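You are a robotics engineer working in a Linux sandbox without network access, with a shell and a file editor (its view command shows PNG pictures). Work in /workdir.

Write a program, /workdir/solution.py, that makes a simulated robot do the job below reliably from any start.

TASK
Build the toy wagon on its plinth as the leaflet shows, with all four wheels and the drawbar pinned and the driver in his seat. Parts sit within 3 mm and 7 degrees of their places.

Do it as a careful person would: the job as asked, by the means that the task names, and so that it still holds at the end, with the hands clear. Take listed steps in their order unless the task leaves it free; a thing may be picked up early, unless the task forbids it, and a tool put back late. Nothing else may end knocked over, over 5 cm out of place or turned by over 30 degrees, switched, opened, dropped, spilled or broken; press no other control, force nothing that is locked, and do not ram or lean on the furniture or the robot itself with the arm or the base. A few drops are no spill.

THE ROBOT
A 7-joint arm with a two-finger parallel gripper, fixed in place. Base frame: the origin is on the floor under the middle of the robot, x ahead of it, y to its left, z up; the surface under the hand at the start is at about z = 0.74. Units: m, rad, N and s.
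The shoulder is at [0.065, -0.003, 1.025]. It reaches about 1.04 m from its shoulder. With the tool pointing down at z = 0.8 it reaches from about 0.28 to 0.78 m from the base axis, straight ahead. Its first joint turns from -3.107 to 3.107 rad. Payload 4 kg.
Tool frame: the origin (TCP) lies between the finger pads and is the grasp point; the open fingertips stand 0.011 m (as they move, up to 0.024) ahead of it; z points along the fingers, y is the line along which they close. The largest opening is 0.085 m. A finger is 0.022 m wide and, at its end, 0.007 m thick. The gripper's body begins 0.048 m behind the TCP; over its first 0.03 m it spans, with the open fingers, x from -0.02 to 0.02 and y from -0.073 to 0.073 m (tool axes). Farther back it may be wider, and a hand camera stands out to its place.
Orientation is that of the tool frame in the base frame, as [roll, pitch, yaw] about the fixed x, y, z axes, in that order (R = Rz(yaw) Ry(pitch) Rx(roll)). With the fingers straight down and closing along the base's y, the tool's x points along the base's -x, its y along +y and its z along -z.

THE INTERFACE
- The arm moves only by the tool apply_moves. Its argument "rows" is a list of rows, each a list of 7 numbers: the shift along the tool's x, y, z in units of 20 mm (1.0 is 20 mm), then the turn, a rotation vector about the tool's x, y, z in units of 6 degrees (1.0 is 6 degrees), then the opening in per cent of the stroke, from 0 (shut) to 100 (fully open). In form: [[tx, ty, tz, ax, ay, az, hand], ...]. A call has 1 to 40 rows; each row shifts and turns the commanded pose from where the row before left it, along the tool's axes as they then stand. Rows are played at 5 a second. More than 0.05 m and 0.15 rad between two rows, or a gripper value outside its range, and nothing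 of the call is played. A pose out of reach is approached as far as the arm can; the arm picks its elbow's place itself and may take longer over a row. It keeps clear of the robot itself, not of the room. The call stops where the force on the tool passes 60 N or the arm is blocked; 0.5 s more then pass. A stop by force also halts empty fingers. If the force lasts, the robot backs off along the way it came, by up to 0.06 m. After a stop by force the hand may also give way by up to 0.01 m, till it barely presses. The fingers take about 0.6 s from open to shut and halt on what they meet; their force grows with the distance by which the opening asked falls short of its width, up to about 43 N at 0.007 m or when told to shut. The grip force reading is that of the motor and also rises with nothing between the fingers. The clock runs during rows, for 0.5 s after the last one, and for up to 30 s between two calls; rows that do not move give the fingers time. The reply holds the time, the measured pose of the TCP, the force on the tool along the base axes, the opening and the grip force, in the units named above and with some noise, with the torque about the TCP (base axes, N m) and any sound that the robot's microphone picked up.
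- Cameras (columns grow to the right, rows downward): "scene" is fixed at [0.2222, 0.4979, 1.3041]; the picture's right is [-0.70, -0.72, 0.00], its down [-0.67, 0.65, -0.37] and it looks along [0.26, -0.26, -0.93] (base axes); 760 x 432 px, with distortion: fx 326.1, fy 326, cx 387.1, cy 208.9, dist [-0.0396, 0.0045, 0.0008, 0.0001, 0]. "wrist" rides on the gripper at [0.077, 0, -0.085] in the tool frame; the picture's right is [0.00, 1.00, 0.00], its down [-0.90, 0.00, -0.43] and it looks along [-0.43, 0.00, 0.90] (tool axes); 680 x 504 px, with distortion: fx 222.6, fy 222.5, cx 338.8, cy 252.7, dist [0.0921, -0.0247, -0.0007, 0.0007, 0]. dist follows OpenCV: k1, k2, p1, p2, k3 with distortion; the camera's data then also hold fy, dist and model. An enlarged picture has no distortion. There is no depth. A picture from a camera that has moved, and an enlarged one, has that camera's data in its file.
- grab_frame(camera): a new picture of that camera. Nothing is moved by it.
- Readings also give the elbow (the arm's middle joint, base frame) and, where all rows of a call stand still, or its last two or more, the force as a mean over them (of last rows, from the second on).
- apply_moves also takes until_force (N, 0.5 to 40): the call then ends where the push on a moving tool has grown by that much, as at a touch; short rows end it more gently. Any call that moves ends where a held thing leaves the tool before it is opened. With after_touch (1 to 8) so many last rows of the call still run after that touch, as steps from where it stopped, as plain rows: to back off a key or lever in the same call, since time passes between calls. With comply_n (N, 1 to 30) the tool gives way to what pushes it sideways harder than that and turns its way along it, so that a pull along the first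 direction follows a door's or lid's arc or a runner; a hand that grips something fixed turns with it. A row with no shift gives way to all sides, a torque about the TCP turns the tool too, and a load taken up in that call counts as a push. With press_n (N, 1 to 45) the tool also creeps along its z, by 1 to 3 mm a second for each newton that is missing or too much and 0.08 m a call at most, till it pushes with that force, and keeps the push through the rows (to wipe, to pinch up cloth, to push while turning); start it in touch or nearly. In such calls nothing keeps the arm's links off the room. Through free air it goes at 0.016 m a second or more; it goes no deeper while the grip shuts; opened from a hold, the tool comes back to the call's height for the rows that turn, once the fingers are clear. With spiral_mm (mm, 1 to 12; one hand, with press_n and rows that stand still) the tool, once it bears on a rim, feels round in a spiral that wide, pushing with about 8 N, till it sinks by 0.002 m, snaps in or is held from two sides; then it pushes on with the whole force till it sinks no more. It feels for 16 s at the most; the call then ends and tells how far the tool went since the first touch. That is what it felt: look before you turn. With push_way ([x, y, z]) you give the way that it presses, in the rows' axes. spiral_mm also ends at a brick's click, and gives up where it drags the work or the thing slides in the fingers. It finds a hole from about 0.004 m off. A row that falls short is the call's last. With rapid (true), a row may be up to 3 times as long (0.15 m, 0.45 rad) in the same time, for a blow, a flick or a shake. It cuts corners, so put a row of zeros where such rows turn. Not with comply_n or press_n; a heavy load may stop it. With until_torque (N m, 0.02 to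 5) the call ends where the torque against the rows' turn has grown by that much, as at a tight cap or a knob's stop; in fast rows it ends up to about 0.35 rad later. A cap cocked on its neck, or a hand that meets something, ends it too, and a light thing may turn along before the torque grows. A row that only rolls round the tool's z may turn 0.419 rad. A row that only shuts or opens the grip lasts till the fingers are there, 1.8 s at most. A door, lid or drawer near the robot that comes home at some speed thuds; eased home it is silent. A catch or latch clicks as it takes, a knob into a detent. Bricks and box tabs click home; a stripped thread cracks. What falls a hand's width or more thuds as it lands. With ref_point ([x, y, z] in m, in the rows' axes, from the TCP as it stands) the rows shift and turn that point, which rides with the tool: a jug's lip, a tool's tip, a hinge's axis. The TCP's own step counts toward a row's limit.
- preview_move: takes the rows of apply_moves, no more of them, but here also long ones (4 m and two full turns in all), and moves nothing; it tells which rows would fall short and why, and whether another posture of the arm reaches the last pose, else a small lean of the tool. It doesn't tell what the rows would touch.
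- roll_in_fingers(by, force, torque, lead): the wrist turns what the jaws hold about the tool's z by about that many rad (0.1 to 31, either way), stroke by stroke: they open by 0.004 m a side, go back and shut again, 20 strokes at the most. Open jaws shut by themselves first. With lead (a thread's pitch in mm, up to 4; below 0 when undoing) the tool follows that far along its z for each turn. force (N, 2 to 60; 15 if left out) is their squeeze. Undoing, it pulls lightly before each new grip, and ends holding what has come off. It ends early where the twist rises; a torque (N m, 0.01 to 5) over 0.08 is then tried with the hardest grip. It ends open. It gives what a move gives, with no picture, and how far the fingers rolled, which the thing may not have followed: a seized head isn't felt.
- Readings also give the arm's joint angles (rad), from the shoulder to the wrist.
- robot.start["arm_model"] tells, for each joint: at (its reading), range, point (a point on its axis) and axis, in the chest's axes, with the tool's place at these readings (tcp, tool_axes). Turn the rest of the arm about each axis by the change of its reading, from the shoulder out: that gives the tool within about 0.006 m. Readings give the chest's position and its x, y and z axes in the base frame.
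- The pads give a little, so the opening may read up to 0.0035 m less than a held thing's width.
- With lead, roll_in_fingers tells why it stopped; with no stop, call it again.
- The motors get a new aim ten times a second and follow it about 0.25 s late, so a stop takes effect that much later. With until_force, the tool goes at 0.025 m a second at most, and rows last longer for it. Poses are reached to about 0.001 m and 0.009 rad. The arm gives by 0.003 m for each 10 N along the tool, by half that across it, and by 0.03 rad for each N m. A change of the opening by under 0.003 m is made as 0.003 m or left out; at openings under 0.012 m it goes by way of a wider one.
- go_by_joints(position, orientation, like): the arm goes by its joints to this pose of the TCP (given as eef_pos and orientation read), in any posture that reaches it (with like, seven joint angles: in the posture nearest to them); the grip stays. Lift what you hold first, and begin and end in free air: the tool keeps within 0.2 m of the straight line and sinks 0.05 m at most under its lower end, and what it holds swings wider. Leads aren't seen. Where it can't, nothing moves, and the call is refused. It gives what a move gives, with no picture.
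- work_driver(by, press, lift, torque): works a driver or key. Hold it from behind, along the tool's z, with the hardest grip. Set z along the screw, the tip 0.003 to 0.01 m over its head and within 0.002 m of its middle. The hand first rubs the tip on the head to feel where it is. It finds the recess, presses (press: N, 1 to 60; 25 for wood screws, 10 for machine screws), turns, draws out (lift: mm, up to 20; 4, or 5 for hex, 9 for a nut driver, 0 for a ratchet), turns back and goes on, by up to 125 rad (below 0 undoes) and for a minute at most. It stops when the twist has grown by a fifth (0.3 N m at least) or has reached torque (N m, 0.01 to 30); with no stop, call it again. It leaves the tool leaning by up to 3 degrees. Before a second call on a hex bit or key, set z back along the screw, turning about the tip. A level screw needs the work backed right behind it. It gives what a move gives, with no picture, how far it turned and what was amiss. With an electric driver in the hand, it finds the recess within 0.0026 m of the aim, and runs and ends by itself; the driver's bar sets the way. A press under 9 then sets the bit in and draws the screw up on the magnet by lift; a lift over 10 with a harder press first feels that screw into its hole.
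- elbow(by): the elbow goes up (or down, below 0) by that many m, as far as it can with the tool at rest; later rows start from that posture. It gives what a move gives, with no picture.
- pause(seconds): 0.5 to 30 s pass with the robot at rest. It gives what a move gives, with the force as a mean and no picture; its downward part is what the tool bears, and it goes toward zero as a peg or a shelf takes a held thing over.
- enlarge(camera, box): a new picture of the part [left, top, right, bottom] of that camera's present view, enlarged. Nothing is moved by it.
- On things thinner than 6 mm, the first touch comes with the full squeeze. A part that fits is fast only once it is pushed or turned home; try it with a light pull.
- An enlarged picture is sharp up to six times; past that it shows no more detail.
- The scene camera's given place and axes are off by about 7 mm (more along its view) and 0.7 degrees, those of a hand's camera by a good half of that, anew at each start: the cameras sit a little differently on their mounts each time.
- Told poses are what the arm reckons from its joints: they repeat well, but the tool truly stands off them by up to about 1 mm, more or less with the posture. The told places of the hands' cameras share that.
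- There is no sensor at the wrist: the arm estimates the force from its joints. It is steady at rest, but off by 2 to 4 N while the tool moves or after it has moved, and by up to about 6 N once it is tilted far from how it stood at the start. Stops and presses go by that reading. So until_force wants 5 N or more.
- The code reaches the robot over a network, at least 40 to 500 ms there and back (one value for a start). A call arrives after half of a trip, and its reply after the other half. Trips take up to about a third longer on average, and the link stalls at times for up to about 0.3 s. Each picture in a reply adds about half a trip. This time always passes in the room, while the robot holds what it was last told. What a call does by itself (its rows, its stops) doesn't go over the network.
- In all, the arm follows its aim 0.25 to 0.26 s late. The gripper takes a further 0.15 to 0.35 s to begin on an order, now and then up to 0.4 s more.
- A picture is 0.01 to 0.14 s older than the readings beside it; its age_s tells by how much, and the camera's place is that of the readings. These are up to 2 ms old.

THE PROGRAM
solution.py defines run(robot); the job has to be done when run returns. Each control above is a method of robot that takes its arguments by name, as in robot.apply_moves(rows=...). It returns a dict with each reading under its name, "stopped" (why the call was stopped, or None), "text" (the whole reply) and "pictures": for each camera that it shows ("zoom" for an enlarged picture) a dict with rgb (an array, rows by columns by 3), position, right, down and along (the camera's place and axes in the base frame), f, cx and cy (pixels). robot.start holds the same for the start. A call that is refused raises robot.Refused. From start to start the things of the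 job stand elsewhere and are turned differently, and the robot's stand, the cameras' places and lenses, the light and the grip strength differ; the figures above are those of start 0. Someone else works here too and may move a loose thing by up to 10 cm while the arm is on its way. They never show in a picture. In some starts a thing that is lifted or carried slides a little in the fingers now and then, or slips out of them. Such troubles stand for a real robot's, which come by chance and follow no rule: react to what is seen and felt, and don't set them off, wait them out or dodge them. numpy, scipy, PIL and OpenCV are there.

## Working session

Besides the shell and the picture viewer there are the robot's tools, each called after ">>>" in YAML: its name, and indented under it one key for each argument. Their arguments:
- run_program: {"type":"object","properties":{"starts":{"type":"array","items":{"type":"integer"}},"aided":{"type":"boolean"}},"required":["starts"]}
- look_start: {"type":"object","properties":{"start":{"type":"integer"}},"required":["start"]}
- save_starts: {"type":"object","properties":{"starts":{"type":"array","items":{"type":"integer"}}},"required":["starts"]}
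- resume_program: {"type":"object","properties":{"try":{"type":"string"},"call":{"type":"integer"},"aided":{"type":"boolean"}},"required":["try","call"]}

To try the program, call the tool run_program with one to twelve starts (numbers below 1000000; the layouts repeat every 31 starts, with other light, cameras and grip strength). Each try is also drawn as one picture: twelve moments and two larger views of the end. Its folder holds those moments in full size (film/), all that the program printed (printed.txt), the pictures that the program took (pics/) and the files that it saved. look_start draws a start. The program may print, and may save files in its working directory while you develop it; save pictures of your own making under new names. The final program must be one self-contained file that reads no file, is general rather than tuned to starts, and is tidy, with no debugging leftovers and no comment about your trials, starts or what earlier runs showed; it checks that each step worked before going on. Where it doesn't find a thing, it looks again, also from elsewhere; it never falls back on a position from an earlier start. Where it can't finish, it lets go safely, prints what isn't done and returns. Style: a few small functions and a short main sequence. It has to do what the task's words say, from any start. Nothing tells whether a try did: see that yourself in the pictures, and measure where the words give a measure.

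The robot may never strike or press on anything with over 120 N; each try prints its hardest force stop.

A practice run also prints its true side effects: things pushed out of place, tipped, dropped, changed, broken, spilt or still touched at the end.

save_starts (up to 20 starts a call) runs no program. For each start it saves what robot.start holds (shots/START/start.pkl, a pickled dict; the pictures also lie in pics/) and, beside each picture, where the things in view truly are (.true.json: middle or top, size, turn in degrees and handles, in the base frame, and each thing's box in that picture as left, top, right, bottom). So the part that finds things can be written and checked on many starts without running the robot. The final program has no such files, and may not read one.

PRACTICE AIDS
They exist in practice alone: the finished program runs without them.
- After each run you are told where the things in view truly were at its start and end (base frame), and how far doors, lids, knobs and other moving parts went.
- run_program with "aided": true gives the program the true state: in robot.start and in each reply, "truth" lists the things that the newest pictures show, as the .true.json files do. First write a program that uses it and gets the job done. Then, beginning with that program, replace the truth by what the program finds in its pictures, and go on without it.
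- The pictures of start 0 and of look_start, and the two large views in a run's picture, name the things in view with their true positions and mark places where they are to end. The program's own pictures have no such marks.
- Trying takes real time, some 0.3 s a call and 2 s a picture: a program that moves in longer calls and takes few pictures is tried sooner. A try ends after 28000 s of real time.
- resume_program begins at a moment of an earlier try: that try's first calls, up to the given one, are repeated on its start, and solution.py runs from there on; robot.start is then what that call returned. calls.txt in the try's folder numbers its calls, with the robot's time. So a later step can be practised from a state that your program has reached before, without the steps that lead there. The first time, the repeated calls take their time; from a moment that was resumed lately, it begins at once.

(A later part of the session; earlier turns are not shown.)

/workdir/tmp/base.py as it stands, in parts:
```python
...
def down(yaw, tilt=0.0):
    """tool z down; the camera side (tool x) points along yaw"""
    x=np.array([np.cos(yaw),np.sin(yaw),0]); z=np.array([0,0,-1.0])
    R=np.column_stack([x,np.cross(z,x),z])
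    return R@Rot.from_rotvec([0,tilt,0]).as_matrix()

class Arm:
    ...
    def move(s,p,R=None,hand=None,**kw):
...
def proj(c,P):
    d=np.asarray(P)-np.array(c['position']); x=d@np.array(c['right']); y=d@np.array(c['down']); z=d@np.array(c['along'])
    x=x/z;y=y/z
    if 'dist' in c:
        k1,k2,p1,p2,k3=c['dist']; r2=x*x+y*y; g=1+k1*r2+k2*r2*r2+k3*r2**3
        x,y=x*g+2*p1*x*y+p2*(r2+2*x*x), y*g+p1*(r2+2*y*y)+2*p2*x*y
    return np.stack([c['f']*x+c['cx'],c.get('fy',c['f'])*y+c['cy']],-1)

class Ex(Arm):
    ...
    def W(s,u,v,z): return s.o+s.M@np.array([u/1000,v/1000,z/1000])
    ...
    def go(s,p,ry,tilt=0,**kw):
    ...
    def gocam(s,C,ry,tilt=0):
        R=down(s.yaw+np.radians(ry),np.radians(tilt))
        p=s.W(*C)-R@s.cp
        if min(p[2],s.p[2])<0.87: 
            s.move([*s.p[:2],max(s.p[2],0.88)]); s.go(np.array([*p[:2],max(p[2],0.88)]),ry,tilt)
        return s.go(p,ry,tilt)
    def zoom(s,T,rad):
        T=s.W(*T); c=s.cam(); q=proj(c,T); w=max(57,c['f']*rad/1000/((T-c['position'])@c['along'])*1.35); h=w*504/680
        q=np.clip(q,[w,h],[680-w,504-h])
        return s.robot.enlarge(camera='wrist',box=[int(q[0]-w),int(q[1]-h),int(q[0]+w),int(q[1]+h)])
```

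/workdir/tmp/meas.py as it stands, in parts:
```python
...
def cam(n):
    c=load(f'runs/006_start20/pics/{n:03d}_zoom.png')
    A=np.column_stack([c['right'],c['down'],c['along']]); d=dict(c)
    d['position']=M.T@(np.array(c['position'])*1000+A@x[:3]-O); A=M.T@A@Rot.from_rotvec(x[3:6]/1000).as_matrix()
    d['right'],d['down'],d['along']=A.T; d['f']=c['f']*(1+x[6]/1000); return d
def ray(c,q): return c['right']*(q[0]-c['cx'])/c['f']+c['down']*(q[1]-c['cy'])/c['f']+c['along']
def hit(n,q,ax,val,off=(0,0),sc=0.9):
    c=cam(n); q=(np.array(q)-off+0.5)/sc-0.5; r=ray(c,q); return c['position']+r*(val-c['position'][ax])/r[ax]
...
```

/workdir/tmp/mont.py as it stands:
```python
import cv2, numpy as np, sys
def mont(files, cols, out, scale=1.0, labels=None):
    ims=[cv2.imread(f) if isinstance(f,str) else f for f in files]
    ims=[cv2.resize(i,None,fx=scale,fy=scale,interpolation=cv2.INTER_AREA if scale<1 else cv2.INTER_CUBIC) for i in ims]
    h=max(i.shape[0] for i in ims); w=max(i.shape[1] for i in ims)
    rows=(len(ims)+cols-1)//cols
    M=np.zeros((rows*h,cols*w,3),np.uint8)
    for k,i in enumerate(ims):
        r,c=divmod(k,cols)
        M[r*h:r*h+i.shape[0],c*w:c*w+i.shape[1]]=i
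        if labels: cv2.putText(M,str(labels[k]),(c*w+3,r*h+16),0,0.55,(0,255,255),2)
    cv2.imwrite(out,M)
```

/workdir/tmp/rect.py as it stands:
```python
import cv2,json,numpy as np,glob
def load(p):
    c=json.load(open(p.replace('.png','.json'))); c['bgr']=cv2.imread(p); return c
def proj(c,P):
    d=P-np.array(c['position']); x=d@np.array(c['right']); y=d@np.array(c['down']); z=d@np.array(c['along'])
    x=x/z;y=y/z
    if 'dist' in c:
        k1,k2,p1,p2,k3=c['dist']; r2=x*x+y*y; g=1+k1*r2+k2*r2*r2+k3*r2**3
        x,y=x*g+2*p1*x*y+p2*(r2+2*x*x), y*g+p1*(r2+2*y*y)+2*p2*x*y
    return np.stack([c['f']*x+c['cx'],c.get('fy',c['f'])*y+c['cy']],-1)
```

View /workdir/tmp/a.png

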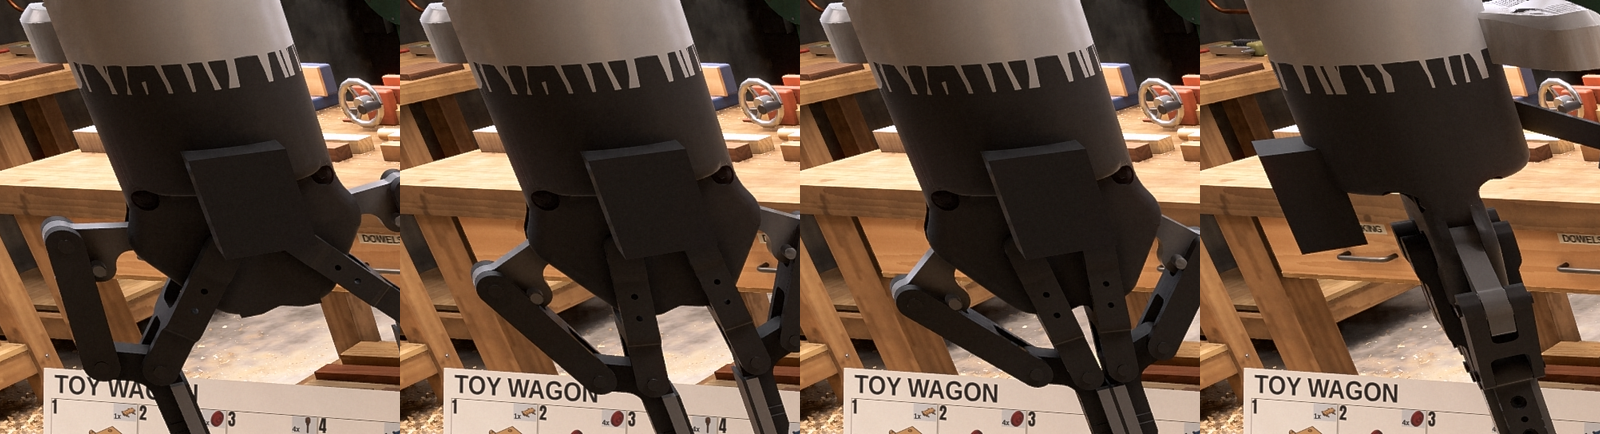

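View /workdir/tmp/b.png

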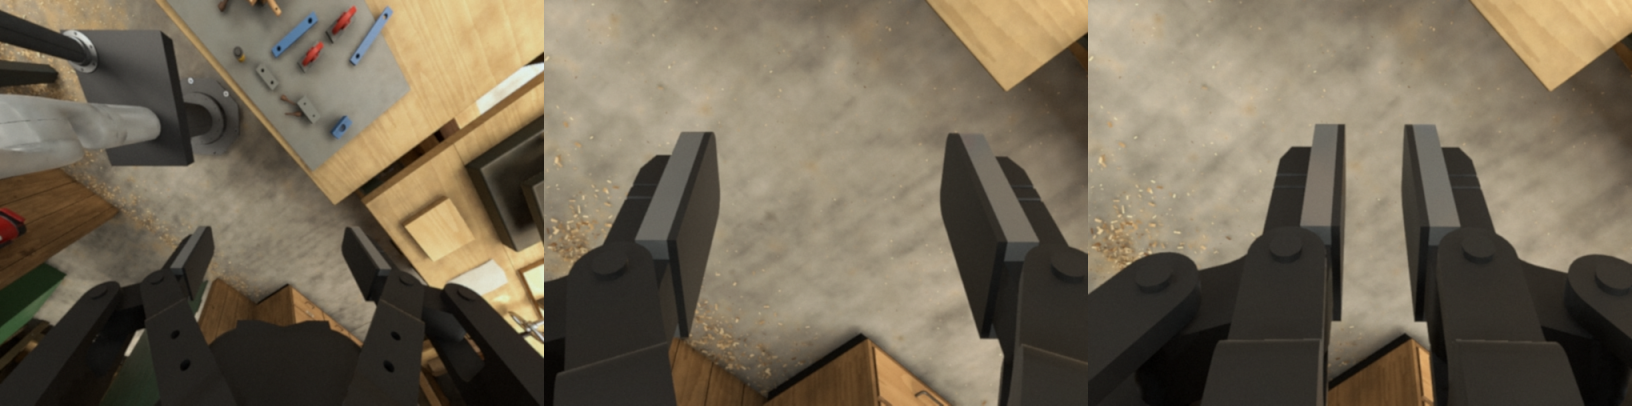

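```bash
cd /workdir
cat tmp/base.py > solution.py && cat >> solution.py <<'E'

def run(robot):
    a=Ex(robot,(0.455,0.384),47.6)
    for ry in (150,90,0,-90):
        a.gocam((6,0,1000),ry); a.zoom((6,0,815),115)
    a.gocam((6,-190,900),-90,-20); a.zoom((-57,-70,785),40); a.zoom((67,-70,785),40)
    a.gocam((-57,-75,945),-90); a.zoom((-57,-70,785),30)
    a.gocam((-45,-195,945),-90); a.zoom((-45,-195,785),40)
    a.gocam((-45,-340,870),-90,-30); a.zoom((-45,-195,785),38)
    a.gocam((69,-134,940),-90); a.zoom((69,-134,759),28)
    a.gocam((-153,-153,930),-90); a.zoom((-153,-153,765),40); a.zoom((-125,-285,780),45); a.zoom((-175,-85,760),70); a.zoom((-168,-10,775),38)
    a.gocam((-190,-110,815),90,-50); a.zoom((-157,-306,780),30)
    a.move(a.p+[0,0,0.1])
    a.gocam((-195,215,815),90,-50); a.zoom((-168,-10,775),30)
    a.move(a.p+[0,0,0.1])
    a.gocam((-180,234,930),90); a.zoom((-180,234,760),72); a.zoom((-178,275,760),20); a.zoom((-125,305,780),65)
    a.gocam((-190,420,850),90,-30); a.zoom((-178,275,760),20); a.zoom((-125,305,780),50)
    a.gocam((-11,322,960),90); a.zoom((-11,322,800),50); robot.enlarge(camera='wrist',box=[0,0,680,504])
    a.gocam((-80,500,850),110,-45); a.zoom((-33,345,795),32); robot.enlarge(camera='wrist',box=[0,0,680,504])
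    a.move(a.p+[0,0,0.1])
    a.gocam((-280,20,900),170,-20); a.zoom((-92,0,790),25); a.zoom((-168,-10,775),38); robot.enlarge(camera='wrist',box=[0,0,680,504])
    a.move(a.p+[0,0,0.05])
    a.go(a.W(-50,135,890),90)
    for h in (100,70,40,20,0):
        a.move(a.W(-50,135,790),hand=h); a.move(a.p)
        a.move(a.W(-50,135,752+5+{100:11,70:19,40:23}.get(h,24)))
        r=a.move(a.p-[0,0,0.012],step=0.0004,until_force=6)
        print(h,r['stopped'],r['eef_pos'],r['wrist_force'],r['opening'])
        r=robot.pause(seconds=0.5); print('  ',r['eef_pos'],r['wrist_force'])
        for i in range(3):
            r=robot.apply_moves(rows=[[0,0,-0.05,0,0,0,h]]); print('  ',r['eef_pos'],r['wrist_force'])
        a.p=np.array(r['eef_pos'])
    a.move(a.W(-50,135,900),hand=30)
    R=down(a.yaw-np.pi/2,np.radians(-35))
    G=a.W(-33.5,300,797)-R[:,2]*0.015
    a.go(G+[0,0,0.1],-90,-35); a.move(G); r=a.move(G,hand=0); print(r['opening'],r['gripper_force'],r['wrist_force'])
    r=a.move(G+[0,0,0.03],step=0.003); print(r['opening'],r['wrist_force']); a.zoom((-33.5,300,815),36)
    r=a.move(G-[0,0,0.004],step=0.001,until_force=6); print(r['text'],G)
    a.move(a.p,hand=30); a.move(a.p+[0,0,0.1])
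E
```

```text
(no output)
```

>>> run_program:
  starts: [20]
  aided: true

```text
start 20: the program ran to its end; ended at 161 s after 127 calls; force stops 0; side effects: none; picture: runs/008_start20/film.png
truly, at the start (base frame, m): wooden linchpin middle [0.175, 0.663, 0.759], turned 141.0 degrees; wooden linchpin middle [0.102, 0.479, 0.759], turned -17.0 degrees; wooden linchpin middle [0.601, 0.345, 0.759], turned -9.0 degrees; wagon wheel middle [0.281, 0.482, 0.783], turned 48.0 degrees; wagon wheel middle [0.341, 0.549, 0.783], turned 48.0 degrees; wagon wheel middle [0.569, 0.219, 0.783], turned 48.0 degrees; wagon wheel middle [0.63, 0.286, 0.783], turned 48.0 degrees; turned stake middle [0.177, 0.591, 0.789], turned -42.0 degrees; turned stake middle [0.208, 0.625, 0.789], turned -42.0 degrees; turned stake middle [0.211, 0.561, 0.789], turned -42.0 degrees; turned stake middle [0.241, 0.594, 0.789], turned -42.0 degrees; side rail middle [0.764, 0.113, 0.757], turned -77.0 degrees; side rail middle [0.4, 0.198, 0.757], turned -32.0 degrees; drawbar middle [0.161, 0.409, 0.757], turned 43.0 degrees; wagon seat middle [0.349, 0.253, 0.773], turned 147.0 degrees; toy driver middle [0.576, 0.062, 0.778], turned 145.0 degrees
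truly, at the end (base frame, m): wooden linchpin middle [0.322, 0.582, 0.759], turned -53.0 degrees; wooden linchpin middle [0.177, 0.661, 0.759], turned 141.0 degrees; wooden linchpin middle [0.1, 0.48, 0.759], turned -17.0 degrees; wagon wheel middle [0.281, 0.482, 0.783], turned 48.0 degrees; wagon wheel middle [0.341, 0.549, 0.783], turned 48.0 degrees; wagon wheel middle [0.569, 0.219, 0.783], turned 48.0 degrees; wagon wheel middle [0.63, 0.286, 0.783], turned 48.0 degrees; turned stake middle [0.177, 0.591, 0.789], turned -42.0 degrees; turned stake middle [0.208, 0.625, 0.789], turned -42.0 degrees; turned stake middle [0.211, 0.561, 0.789], turned -42.0 degrees; turned stake middle [0.241, 0.594, 0.789], turned -42.0 degrees; side rail middle [0.764, 0.113, 0.757], turned -77.0 degrees; side rail middle [0.4, 0.198, 0.757], turned -32.0 degrees; drawbar middle [0.161, 0.409, 0.757], turned 43.0 degrees; wagon seat middle [0.349, 0.253, 0.773], turned 147.0 degrees; toy driver middle [0.576, 0.062, 0.778], turned 145.0 degrees
was asked; the commanded pose now lies on the row's line, as far along as the tool got [0.3213, 0.4386, 0.7628] [-1.1, 1.2, 2.4] 0.0851
   [0.3213, 0.4386, 0.7629] [-1.1, 1.1, 2.0]
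   [0.3212, 0.4389, 0.7641] [-1.2, 1.1, 1.0]
   [0.3212, 0.4386, 0.7651] [0.1, 0.8, 1.3]
   [0.3214, 0.4389, 0.766] [-0.2, 0.3, 0.6]
70 stopped in row 20: the force on the tool changed by as much as was asked; the commanded pose now lies on the row's line, as far along as the tool got [0.322, 0.4383, 0.771] [-0.4, 0.6, 2.5] 0.0591
   [0.3219, 0.4383, 0.771] [-0.4, 0.5, 2.2]
   [0.3216, 0.4382, 0.7721] [-0.5, 1.0, 0.6]
   [0.3219, 0.4383, 0.7731] [-1.3, 1.3, 0.2]
   [0.3218, 0.4381, 0.774] [-0.9, 1.2, 0.8]
40 stopped in row 17: the force on the tool changed by as much as was asked; the commanded pose now lies on the row's line, as far along as the tool got [0.3213, 0.4377, 0.7752] [0.9, 0.6, 1.9] 0.0343
   [0.3214, 0.4377, 0.7752] [0.8, 0.7, 1.4]
   [0.3213, 0.4378, 0.7761] [0.6, 0.6, 1.2]
   [0.3214, 0.4379, 0.7773] [1.6, 1.1, 1.6]
   [0.3216, 0.4379, 0.7785] [0.6, 0.3, 0.9]
20 stopped in row 19: the force on the tool changed by as much as was asked; the commanded pose now lies on the row's line, as far along as the tool got [0.3216, 0.4385, 0.7762] [-0.2, 2.0, 1.4] 0.0172
   [0.3215, 0.4385, 0.7762] [-0.3, 1.9, 0.6]
   [0.3215, 0.4386, 0.7773] [-0.3, 2.0, 0.9]
   [0.3213, 0.4387, 0.7782] [0.5, 1.1, 1.6]
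   [0.3216, 0.4386, 0.7794] [-0.2, 0.8, 0.6]
0 stopped in row 20: the force on the tool changed by as much as was asked; the commanded pose now lies on the row's line, as far along as the tool got [0.3215, 0.4377, 0.7758] [-0.1, -0.1, 1.9] 0.0
   [0.3215, 0.4376, 0.7758] [0.2, 0.4, 1.0]
   [0.3215, 0.4377, 0.777] [0.5, 0.7, 0.7]
   [0.3215, 0.4378, 0.778] [-0.1, 0.8, -0.4]
   [0.3215, 0.4379, 0.7792] [0.8, 1.0, -0.1]
0.0149 29.5 [0.1, -0.2, 1.7]
0.0149 [0.5, 0.4, 0.6]
clock: 158.9
eef_pos: [0.2175, 0.5554, 0.8086]
orientation: [-3.14, 0.609, -0.74]
wrist_force: [1.3, 0.3, 1.9]
ft_torque: [-0.18, 0.16, -0.03]
opening: 0.0149
gripper_force: 29.9
joint angles: [1.021, 0.853, 0.061, 1.58, -0.929, 0.85, -1.038]
elbow: [0.2299, 0.268, 1.301]
joints allow a turn about the tool's z of: [2.094, -5.585]
chest position: [0.0001, 0.0001, 1.0247]
chest axes: [[1.0, 0.0, 0.0], [0.0, 1.0, 0.0], [0.0, 0.0, 1.0]]
stopped in row 35: the force on the tool changed by as much as was asked; the commanded pose now lies on the row's line, as far along as the tool got [0.21722768 0.555751   0.80928728]
```

```bash
cd /workdir && mkdir -p data && cp -r runs/008_start20/pics data/m20; grep -c SHORT runs/008_start20/printed.txt; python3 -c "
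import sys,glob; sys.path.insert(0,'tmp')
from mont import mont
import cv2,numpy as np
fs=sorted(glob.glob('data/m20/*zoom.png')); L=[f[-12:-9] for f in fs]; print(list(enumerate(L)))
I=[np.clip(cv2.imread(f)*1.3,0,255).astype(np.uint8) for f in fs]
k=[14,15,17,19,25,28]
mont([I[i] for i in k],3,'tmp/a.png',0.9,[L[i] for i in k])
"
```

```text
0
[(0, '002'), (1, '005'), (2, '007'), (3, '010'), (4, '014'), (5, '015'), (6, '020'), (7, '024'), (8, '029'), (9, '033'), (10, '038'), (11, '039'), (12, '040'), (13, '041'), (14, '048'), (15, '054'), (16, '060'), (17, '061'), (18, '062'), (19, '066'), (20, '067'), (21, '073'), (22, '074'), (23, '078'), (24, '079'), (25, '086'), (26, '087'), (27, '088'), (28, '148')]
```

View /workdir/tmp/a.png

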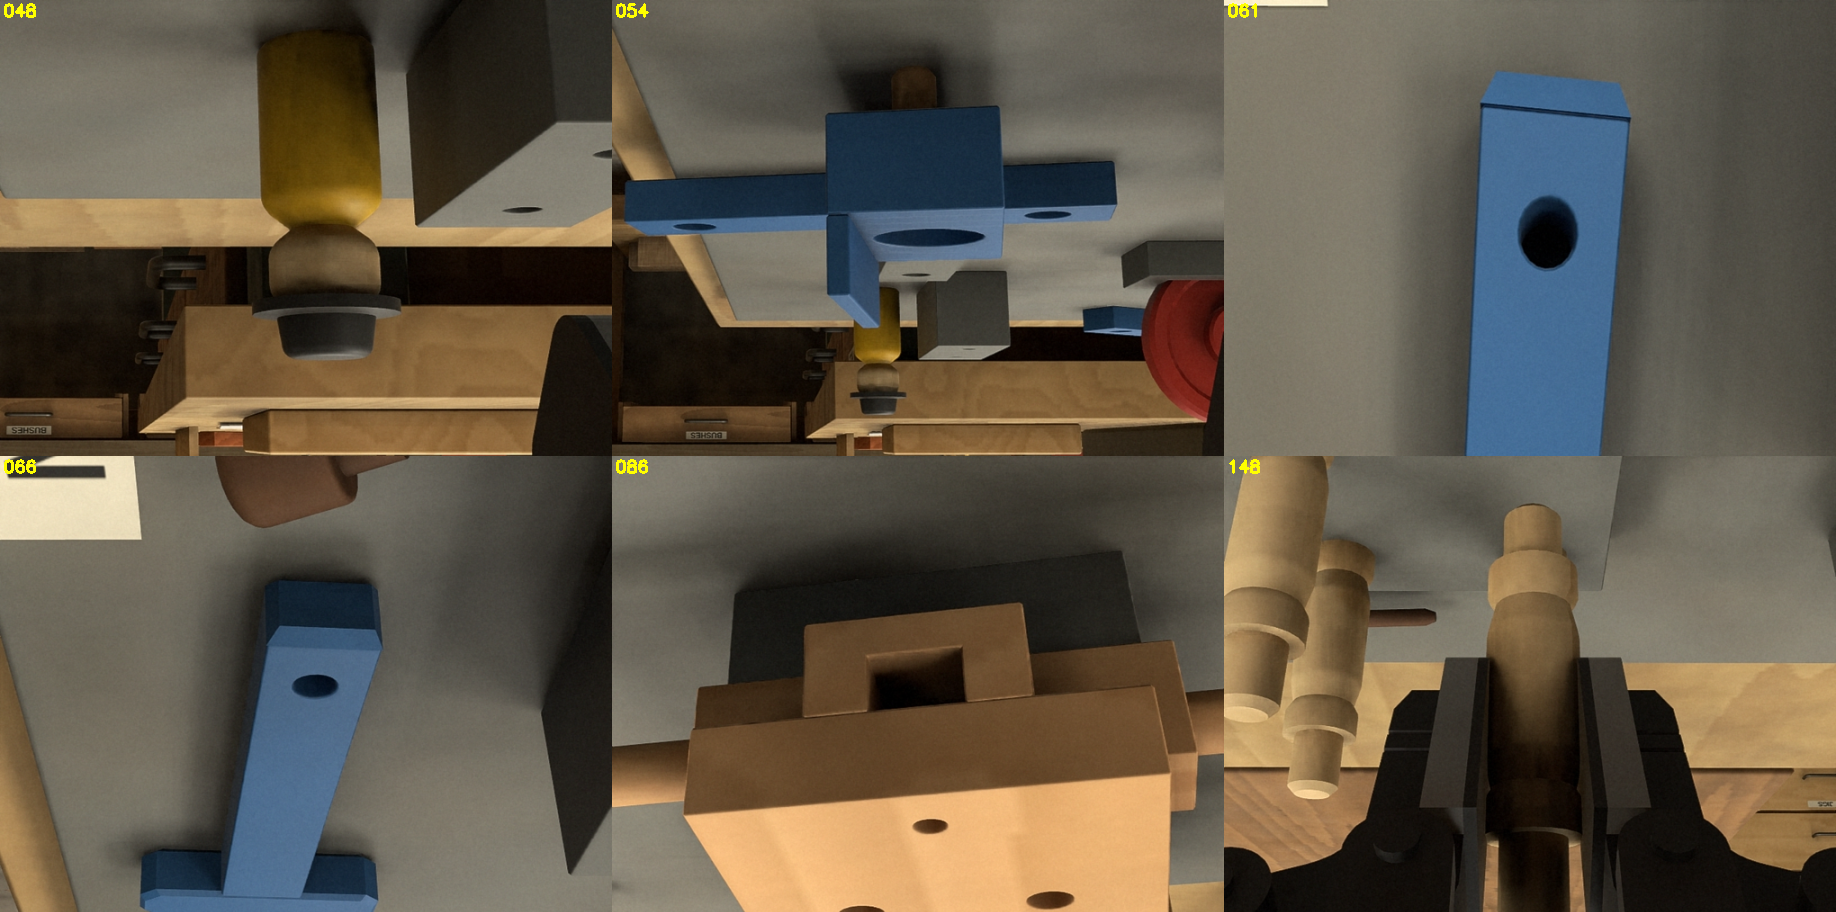

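```bash
cd /workdir && sed -i 's#runs/006_start20/pics#data/m20#' tmp/meas.py && cat > tmp/meas2.py <<'E'
from meas import *
def tri(*obs):
    A=np.zeros((3,3));b=np.zeros(3)
    for n,q,off in obs:
        c=cam(n); r=ray(c,(np.array(q)-off+0.5)/0.9-0.5); r/=np.linalg.norm(r); N=np.eye(3)-np.outer(r,r); A+=N;b+=N@c['position']
    return np.linalg.solve(A,b)
for u in (-98,-99,-100): print('socket',u,[hit(86,q,0,u,(612,456)) for q in [(867,654),(963,646),(966,703),(869,711),(806,626),(1023,603),(1033,695),(803,716)]])
print('deck front',[hit(86,q,0,-100,(612,456)) for q in [(691,729),(1153,686),(1170,773),(685,815)]],'hole',hit(86,(930,826),2,815,(612,456)))
print('axleblock',[hit(86,q,0,-74,(612,456)) for q in [(698,688),(1173,640),(1196,752)]],'plinth',[hit(86,q,2,752,(612,456)) for q in [(736,595),(1121,551)]])
print('nose',[hit(61,q,2,762,(1224,0)) for q in [(1496,70),(1619,83),(1631,119),(1481,103),(1548,232),(1518,232),(1578,234),(1466,454),(1601,454)]])
print('nose tri',tri((61,(1496,70),(1224,0)),(66,(276,627),(0,456))),tri((61,(1481,103),(1224,0)),(66,(267,646),(0,456))), hit(66,(277,579),2,752.5,(0,456)))
from mont import mont
def ortho(n,o,ex,ey,w,h,s=11):
    c=cam(n); X,Y=np.meshgrid(np.arange(int(w*s))/s-w/2,np.arange(int(h*s))/s-4)
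    q=proj(c,np.array(o)+X[...,None]*np.array(ex)+Y[...,None]*np.array(ey)).astype(np.float32)
    im=np.clip(cv2.remap(c['bgr'],q[...,0],q[...,1],cv2.INTER_CUBIC)*1.4,0,255).astype(np.uint8)
    for y in range(0,int(h)-4,2):
        for xx in range(-int(w/2)+1,int(w/2)):
            if xx%2==0: cv2.circle(im,(int((xx+w/2)*s),int((y+4)*s)),1 if (y%10==0 or xx%10==0) else 0,(0,255,0),-1)
        if y%10==0: cv2.putText(im,str(y),(0,int((y+4)*s)),0,0.45,(0,255,255),1)
    return im
def upright(n,o,w,h):
    d=np.array(o)-cam(n)['position']; ex=np.cross(d,[0,0,1]); return ortho(n,o,ex/np.linalg.norm(ex),[0,0,1],w,h)
c=cam(33); im=c['bgr'].astype(float); m=im[...,2]>1.3*im[...,1]; yy,xx=np.nonzero(m); P=np.array([hit(33,(a,b),2,759,sc=1) for a,b in zip(xx[::20],yy[::20])]); mu=P.mean(0); ax=np.linalg.svd(P-mu,full_matrices=False)[2][0]; t=(P-mu)@ax
if t.max()>-t.min(): ax=-ax;t=-t
print('pin',mu,ax,t.min(),t.max())
drv=tri((48,(326,350),(0,0)),(54,(878,411),(612,0))); print('driver',drv, hit(48,(316,47),2,752))
mont([ortho(33,mu+ax*t.min(),np.cross(ax,[0,0,1]),ax,22,76),upright(48,[-163,-306.5,752],30,76),upright(78,[-40.6,344.7,755],22,76),upright(148,[-40.6,299.7,785],22,76),ortho(24,[-50,-210,783],[1,0,0],[0,1,0],64,38)],5,'tmp/a.png')
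ims=[ortho(33,mu+ax*t.min(),np.cross(ax,[0,0,1]),ax,22,76),upright(48,[-163,-306.5,752],30,76),upright(78,[-40.6,344.7,755],22,76),upright(148,[-40.6,299.7,785],22,76),np.vstack([ortho(24,[-50,-210,783],[1,0,0],[0,1,0],64,38),ortho(29,[-50,-207,768],[1,0,0],[0,0,1],64,38)])]
cv2.imwrite('tmp/a.png',np.hstack(ims))
for v in (17,19): print('seat end',v,[hit(54,q,1,v,(612,0)) for q in [(826,114),(1000,106),(1004,208),(849,214),(828,293),(848,293),(891,100),(937,100),(914,68)]])
E
python3 -c "
import sys; sys.path.insert(0,'tmp'); import meas2" | sed 's/array//g'
```

```text
socket -98 [([-98.  ,  -9.2 , 786.62]), ([-98.  ,   8.18, 787.02]), ([-98.  ,   7.87, 798.28]), ([-98.  ,  -9.04, 798.01]), ([-98.  , -20.59, 779.32]), ([-98.  ,  19.69, 779.37]), ([-98. ,  19.4, 798. ]), ([-98.  , -20.77, 797.73])]
socket -99 [([-99.  ,  -9.04, 787.25]), ([-99.  ,   8.24, 787.64]), ([-99.  ,   7.94, 798.85]), ([-99.  ,  -8.88, 798.57]), ([-99.  , -20.36, 779.99]), ([-99.  ,  19.69, 780.03]), ([-99.  ,  19.4 , 798.57]), ([-99.  , -20.55, 798.3 ])]
socket -100 [([-100.  ,   -8.88,  787.87]), ([-100.  ,    8.31,  788.26]), ([-100.  ,    8.01,  799.41]), ([-100.  ,   -8.72,  799.14]), ([-100.  ,  -20.14,  780.65]), ([-100. ,   19.7,  780.7]), ([-100.  ,   19.41,  799.13]), ([-100.  ,  -20.33,  798.87])]
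deck front [([-100.  ,  -40.37,  799.27]), ([-100.  ,   39.31,  799.62]), ([-100.  ,   39.18,  815.03]), ([-100.  ,  -40.02,  814.91])] hole [-88.19  -0.57 815.  ]
axleblock [([-74.  , -48.29, 775.51]), ([-74.  ,  47.45, 775.56]), ([-74.  ,  47.07, 799.05])] plinth [([-71.74, -42.27, 752.  ]), ([-72.18,  41.21, 752.  ])]
nose [([-189.03,  286.1 ,  762.  ]), ([-176.03,  285.07,  762.  ]), ([-174.64,  282.12,  762.  ]), ([-190.64,  283.42,  762.  ]), ([-183.4 ,  272.45,  762.  ]), ([-186.71,  272.45,  762.  ]), ([-180.09,  272.28,  762.  ]), ([-192.81,  251.59,  762.  ]), ([-176.95,  251.6 ,  762.  ])]
nose tri [-189.57  286.37  761.07] [-190.95  283.36  762.15] [-189.73  285.66  752.5 ]
pin [  57.29 -137.59  759.  ] [-0.84 -0.55 -0.  ] -29.848736814865557 16.958037232850646
driver [-163.74 -300.13  803.84] [-161.71 -307.01  752.  ]
seat end 17 [([-194.42,   17.  ,  763.06]), ([-164.45,   17.  ,  761.8 ]), ([-164.66,   17.  ,  779.67]), ([-190.78,   17.  ,  780.57]), ([-194.49,   17.  ,  793.84]), ([-191.18,   17.  ,  793.86]), ([-183.18,   17.  ,  760.62]), ([-175.25,   17.  ,  760.66]), ([-179.03,   17.  ,  754.85])]
seat end 19 [([-194.49,   19.  ,  763.62]), ([-164.82,   19.  ,  762.37]), ([-165.02,   19.  ,  780.07]), ([-190.88,   19.  ,  780.95]), ([-194.56,   19.  ,  794.09]), ([-191.28,   19.  ,  794.11]), ([-183.36,   19.  ,  761.2 ]), ([-175.51,   19.  ,  761.25]), ([-179.25,   19.  ,  755.5 ])]
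```

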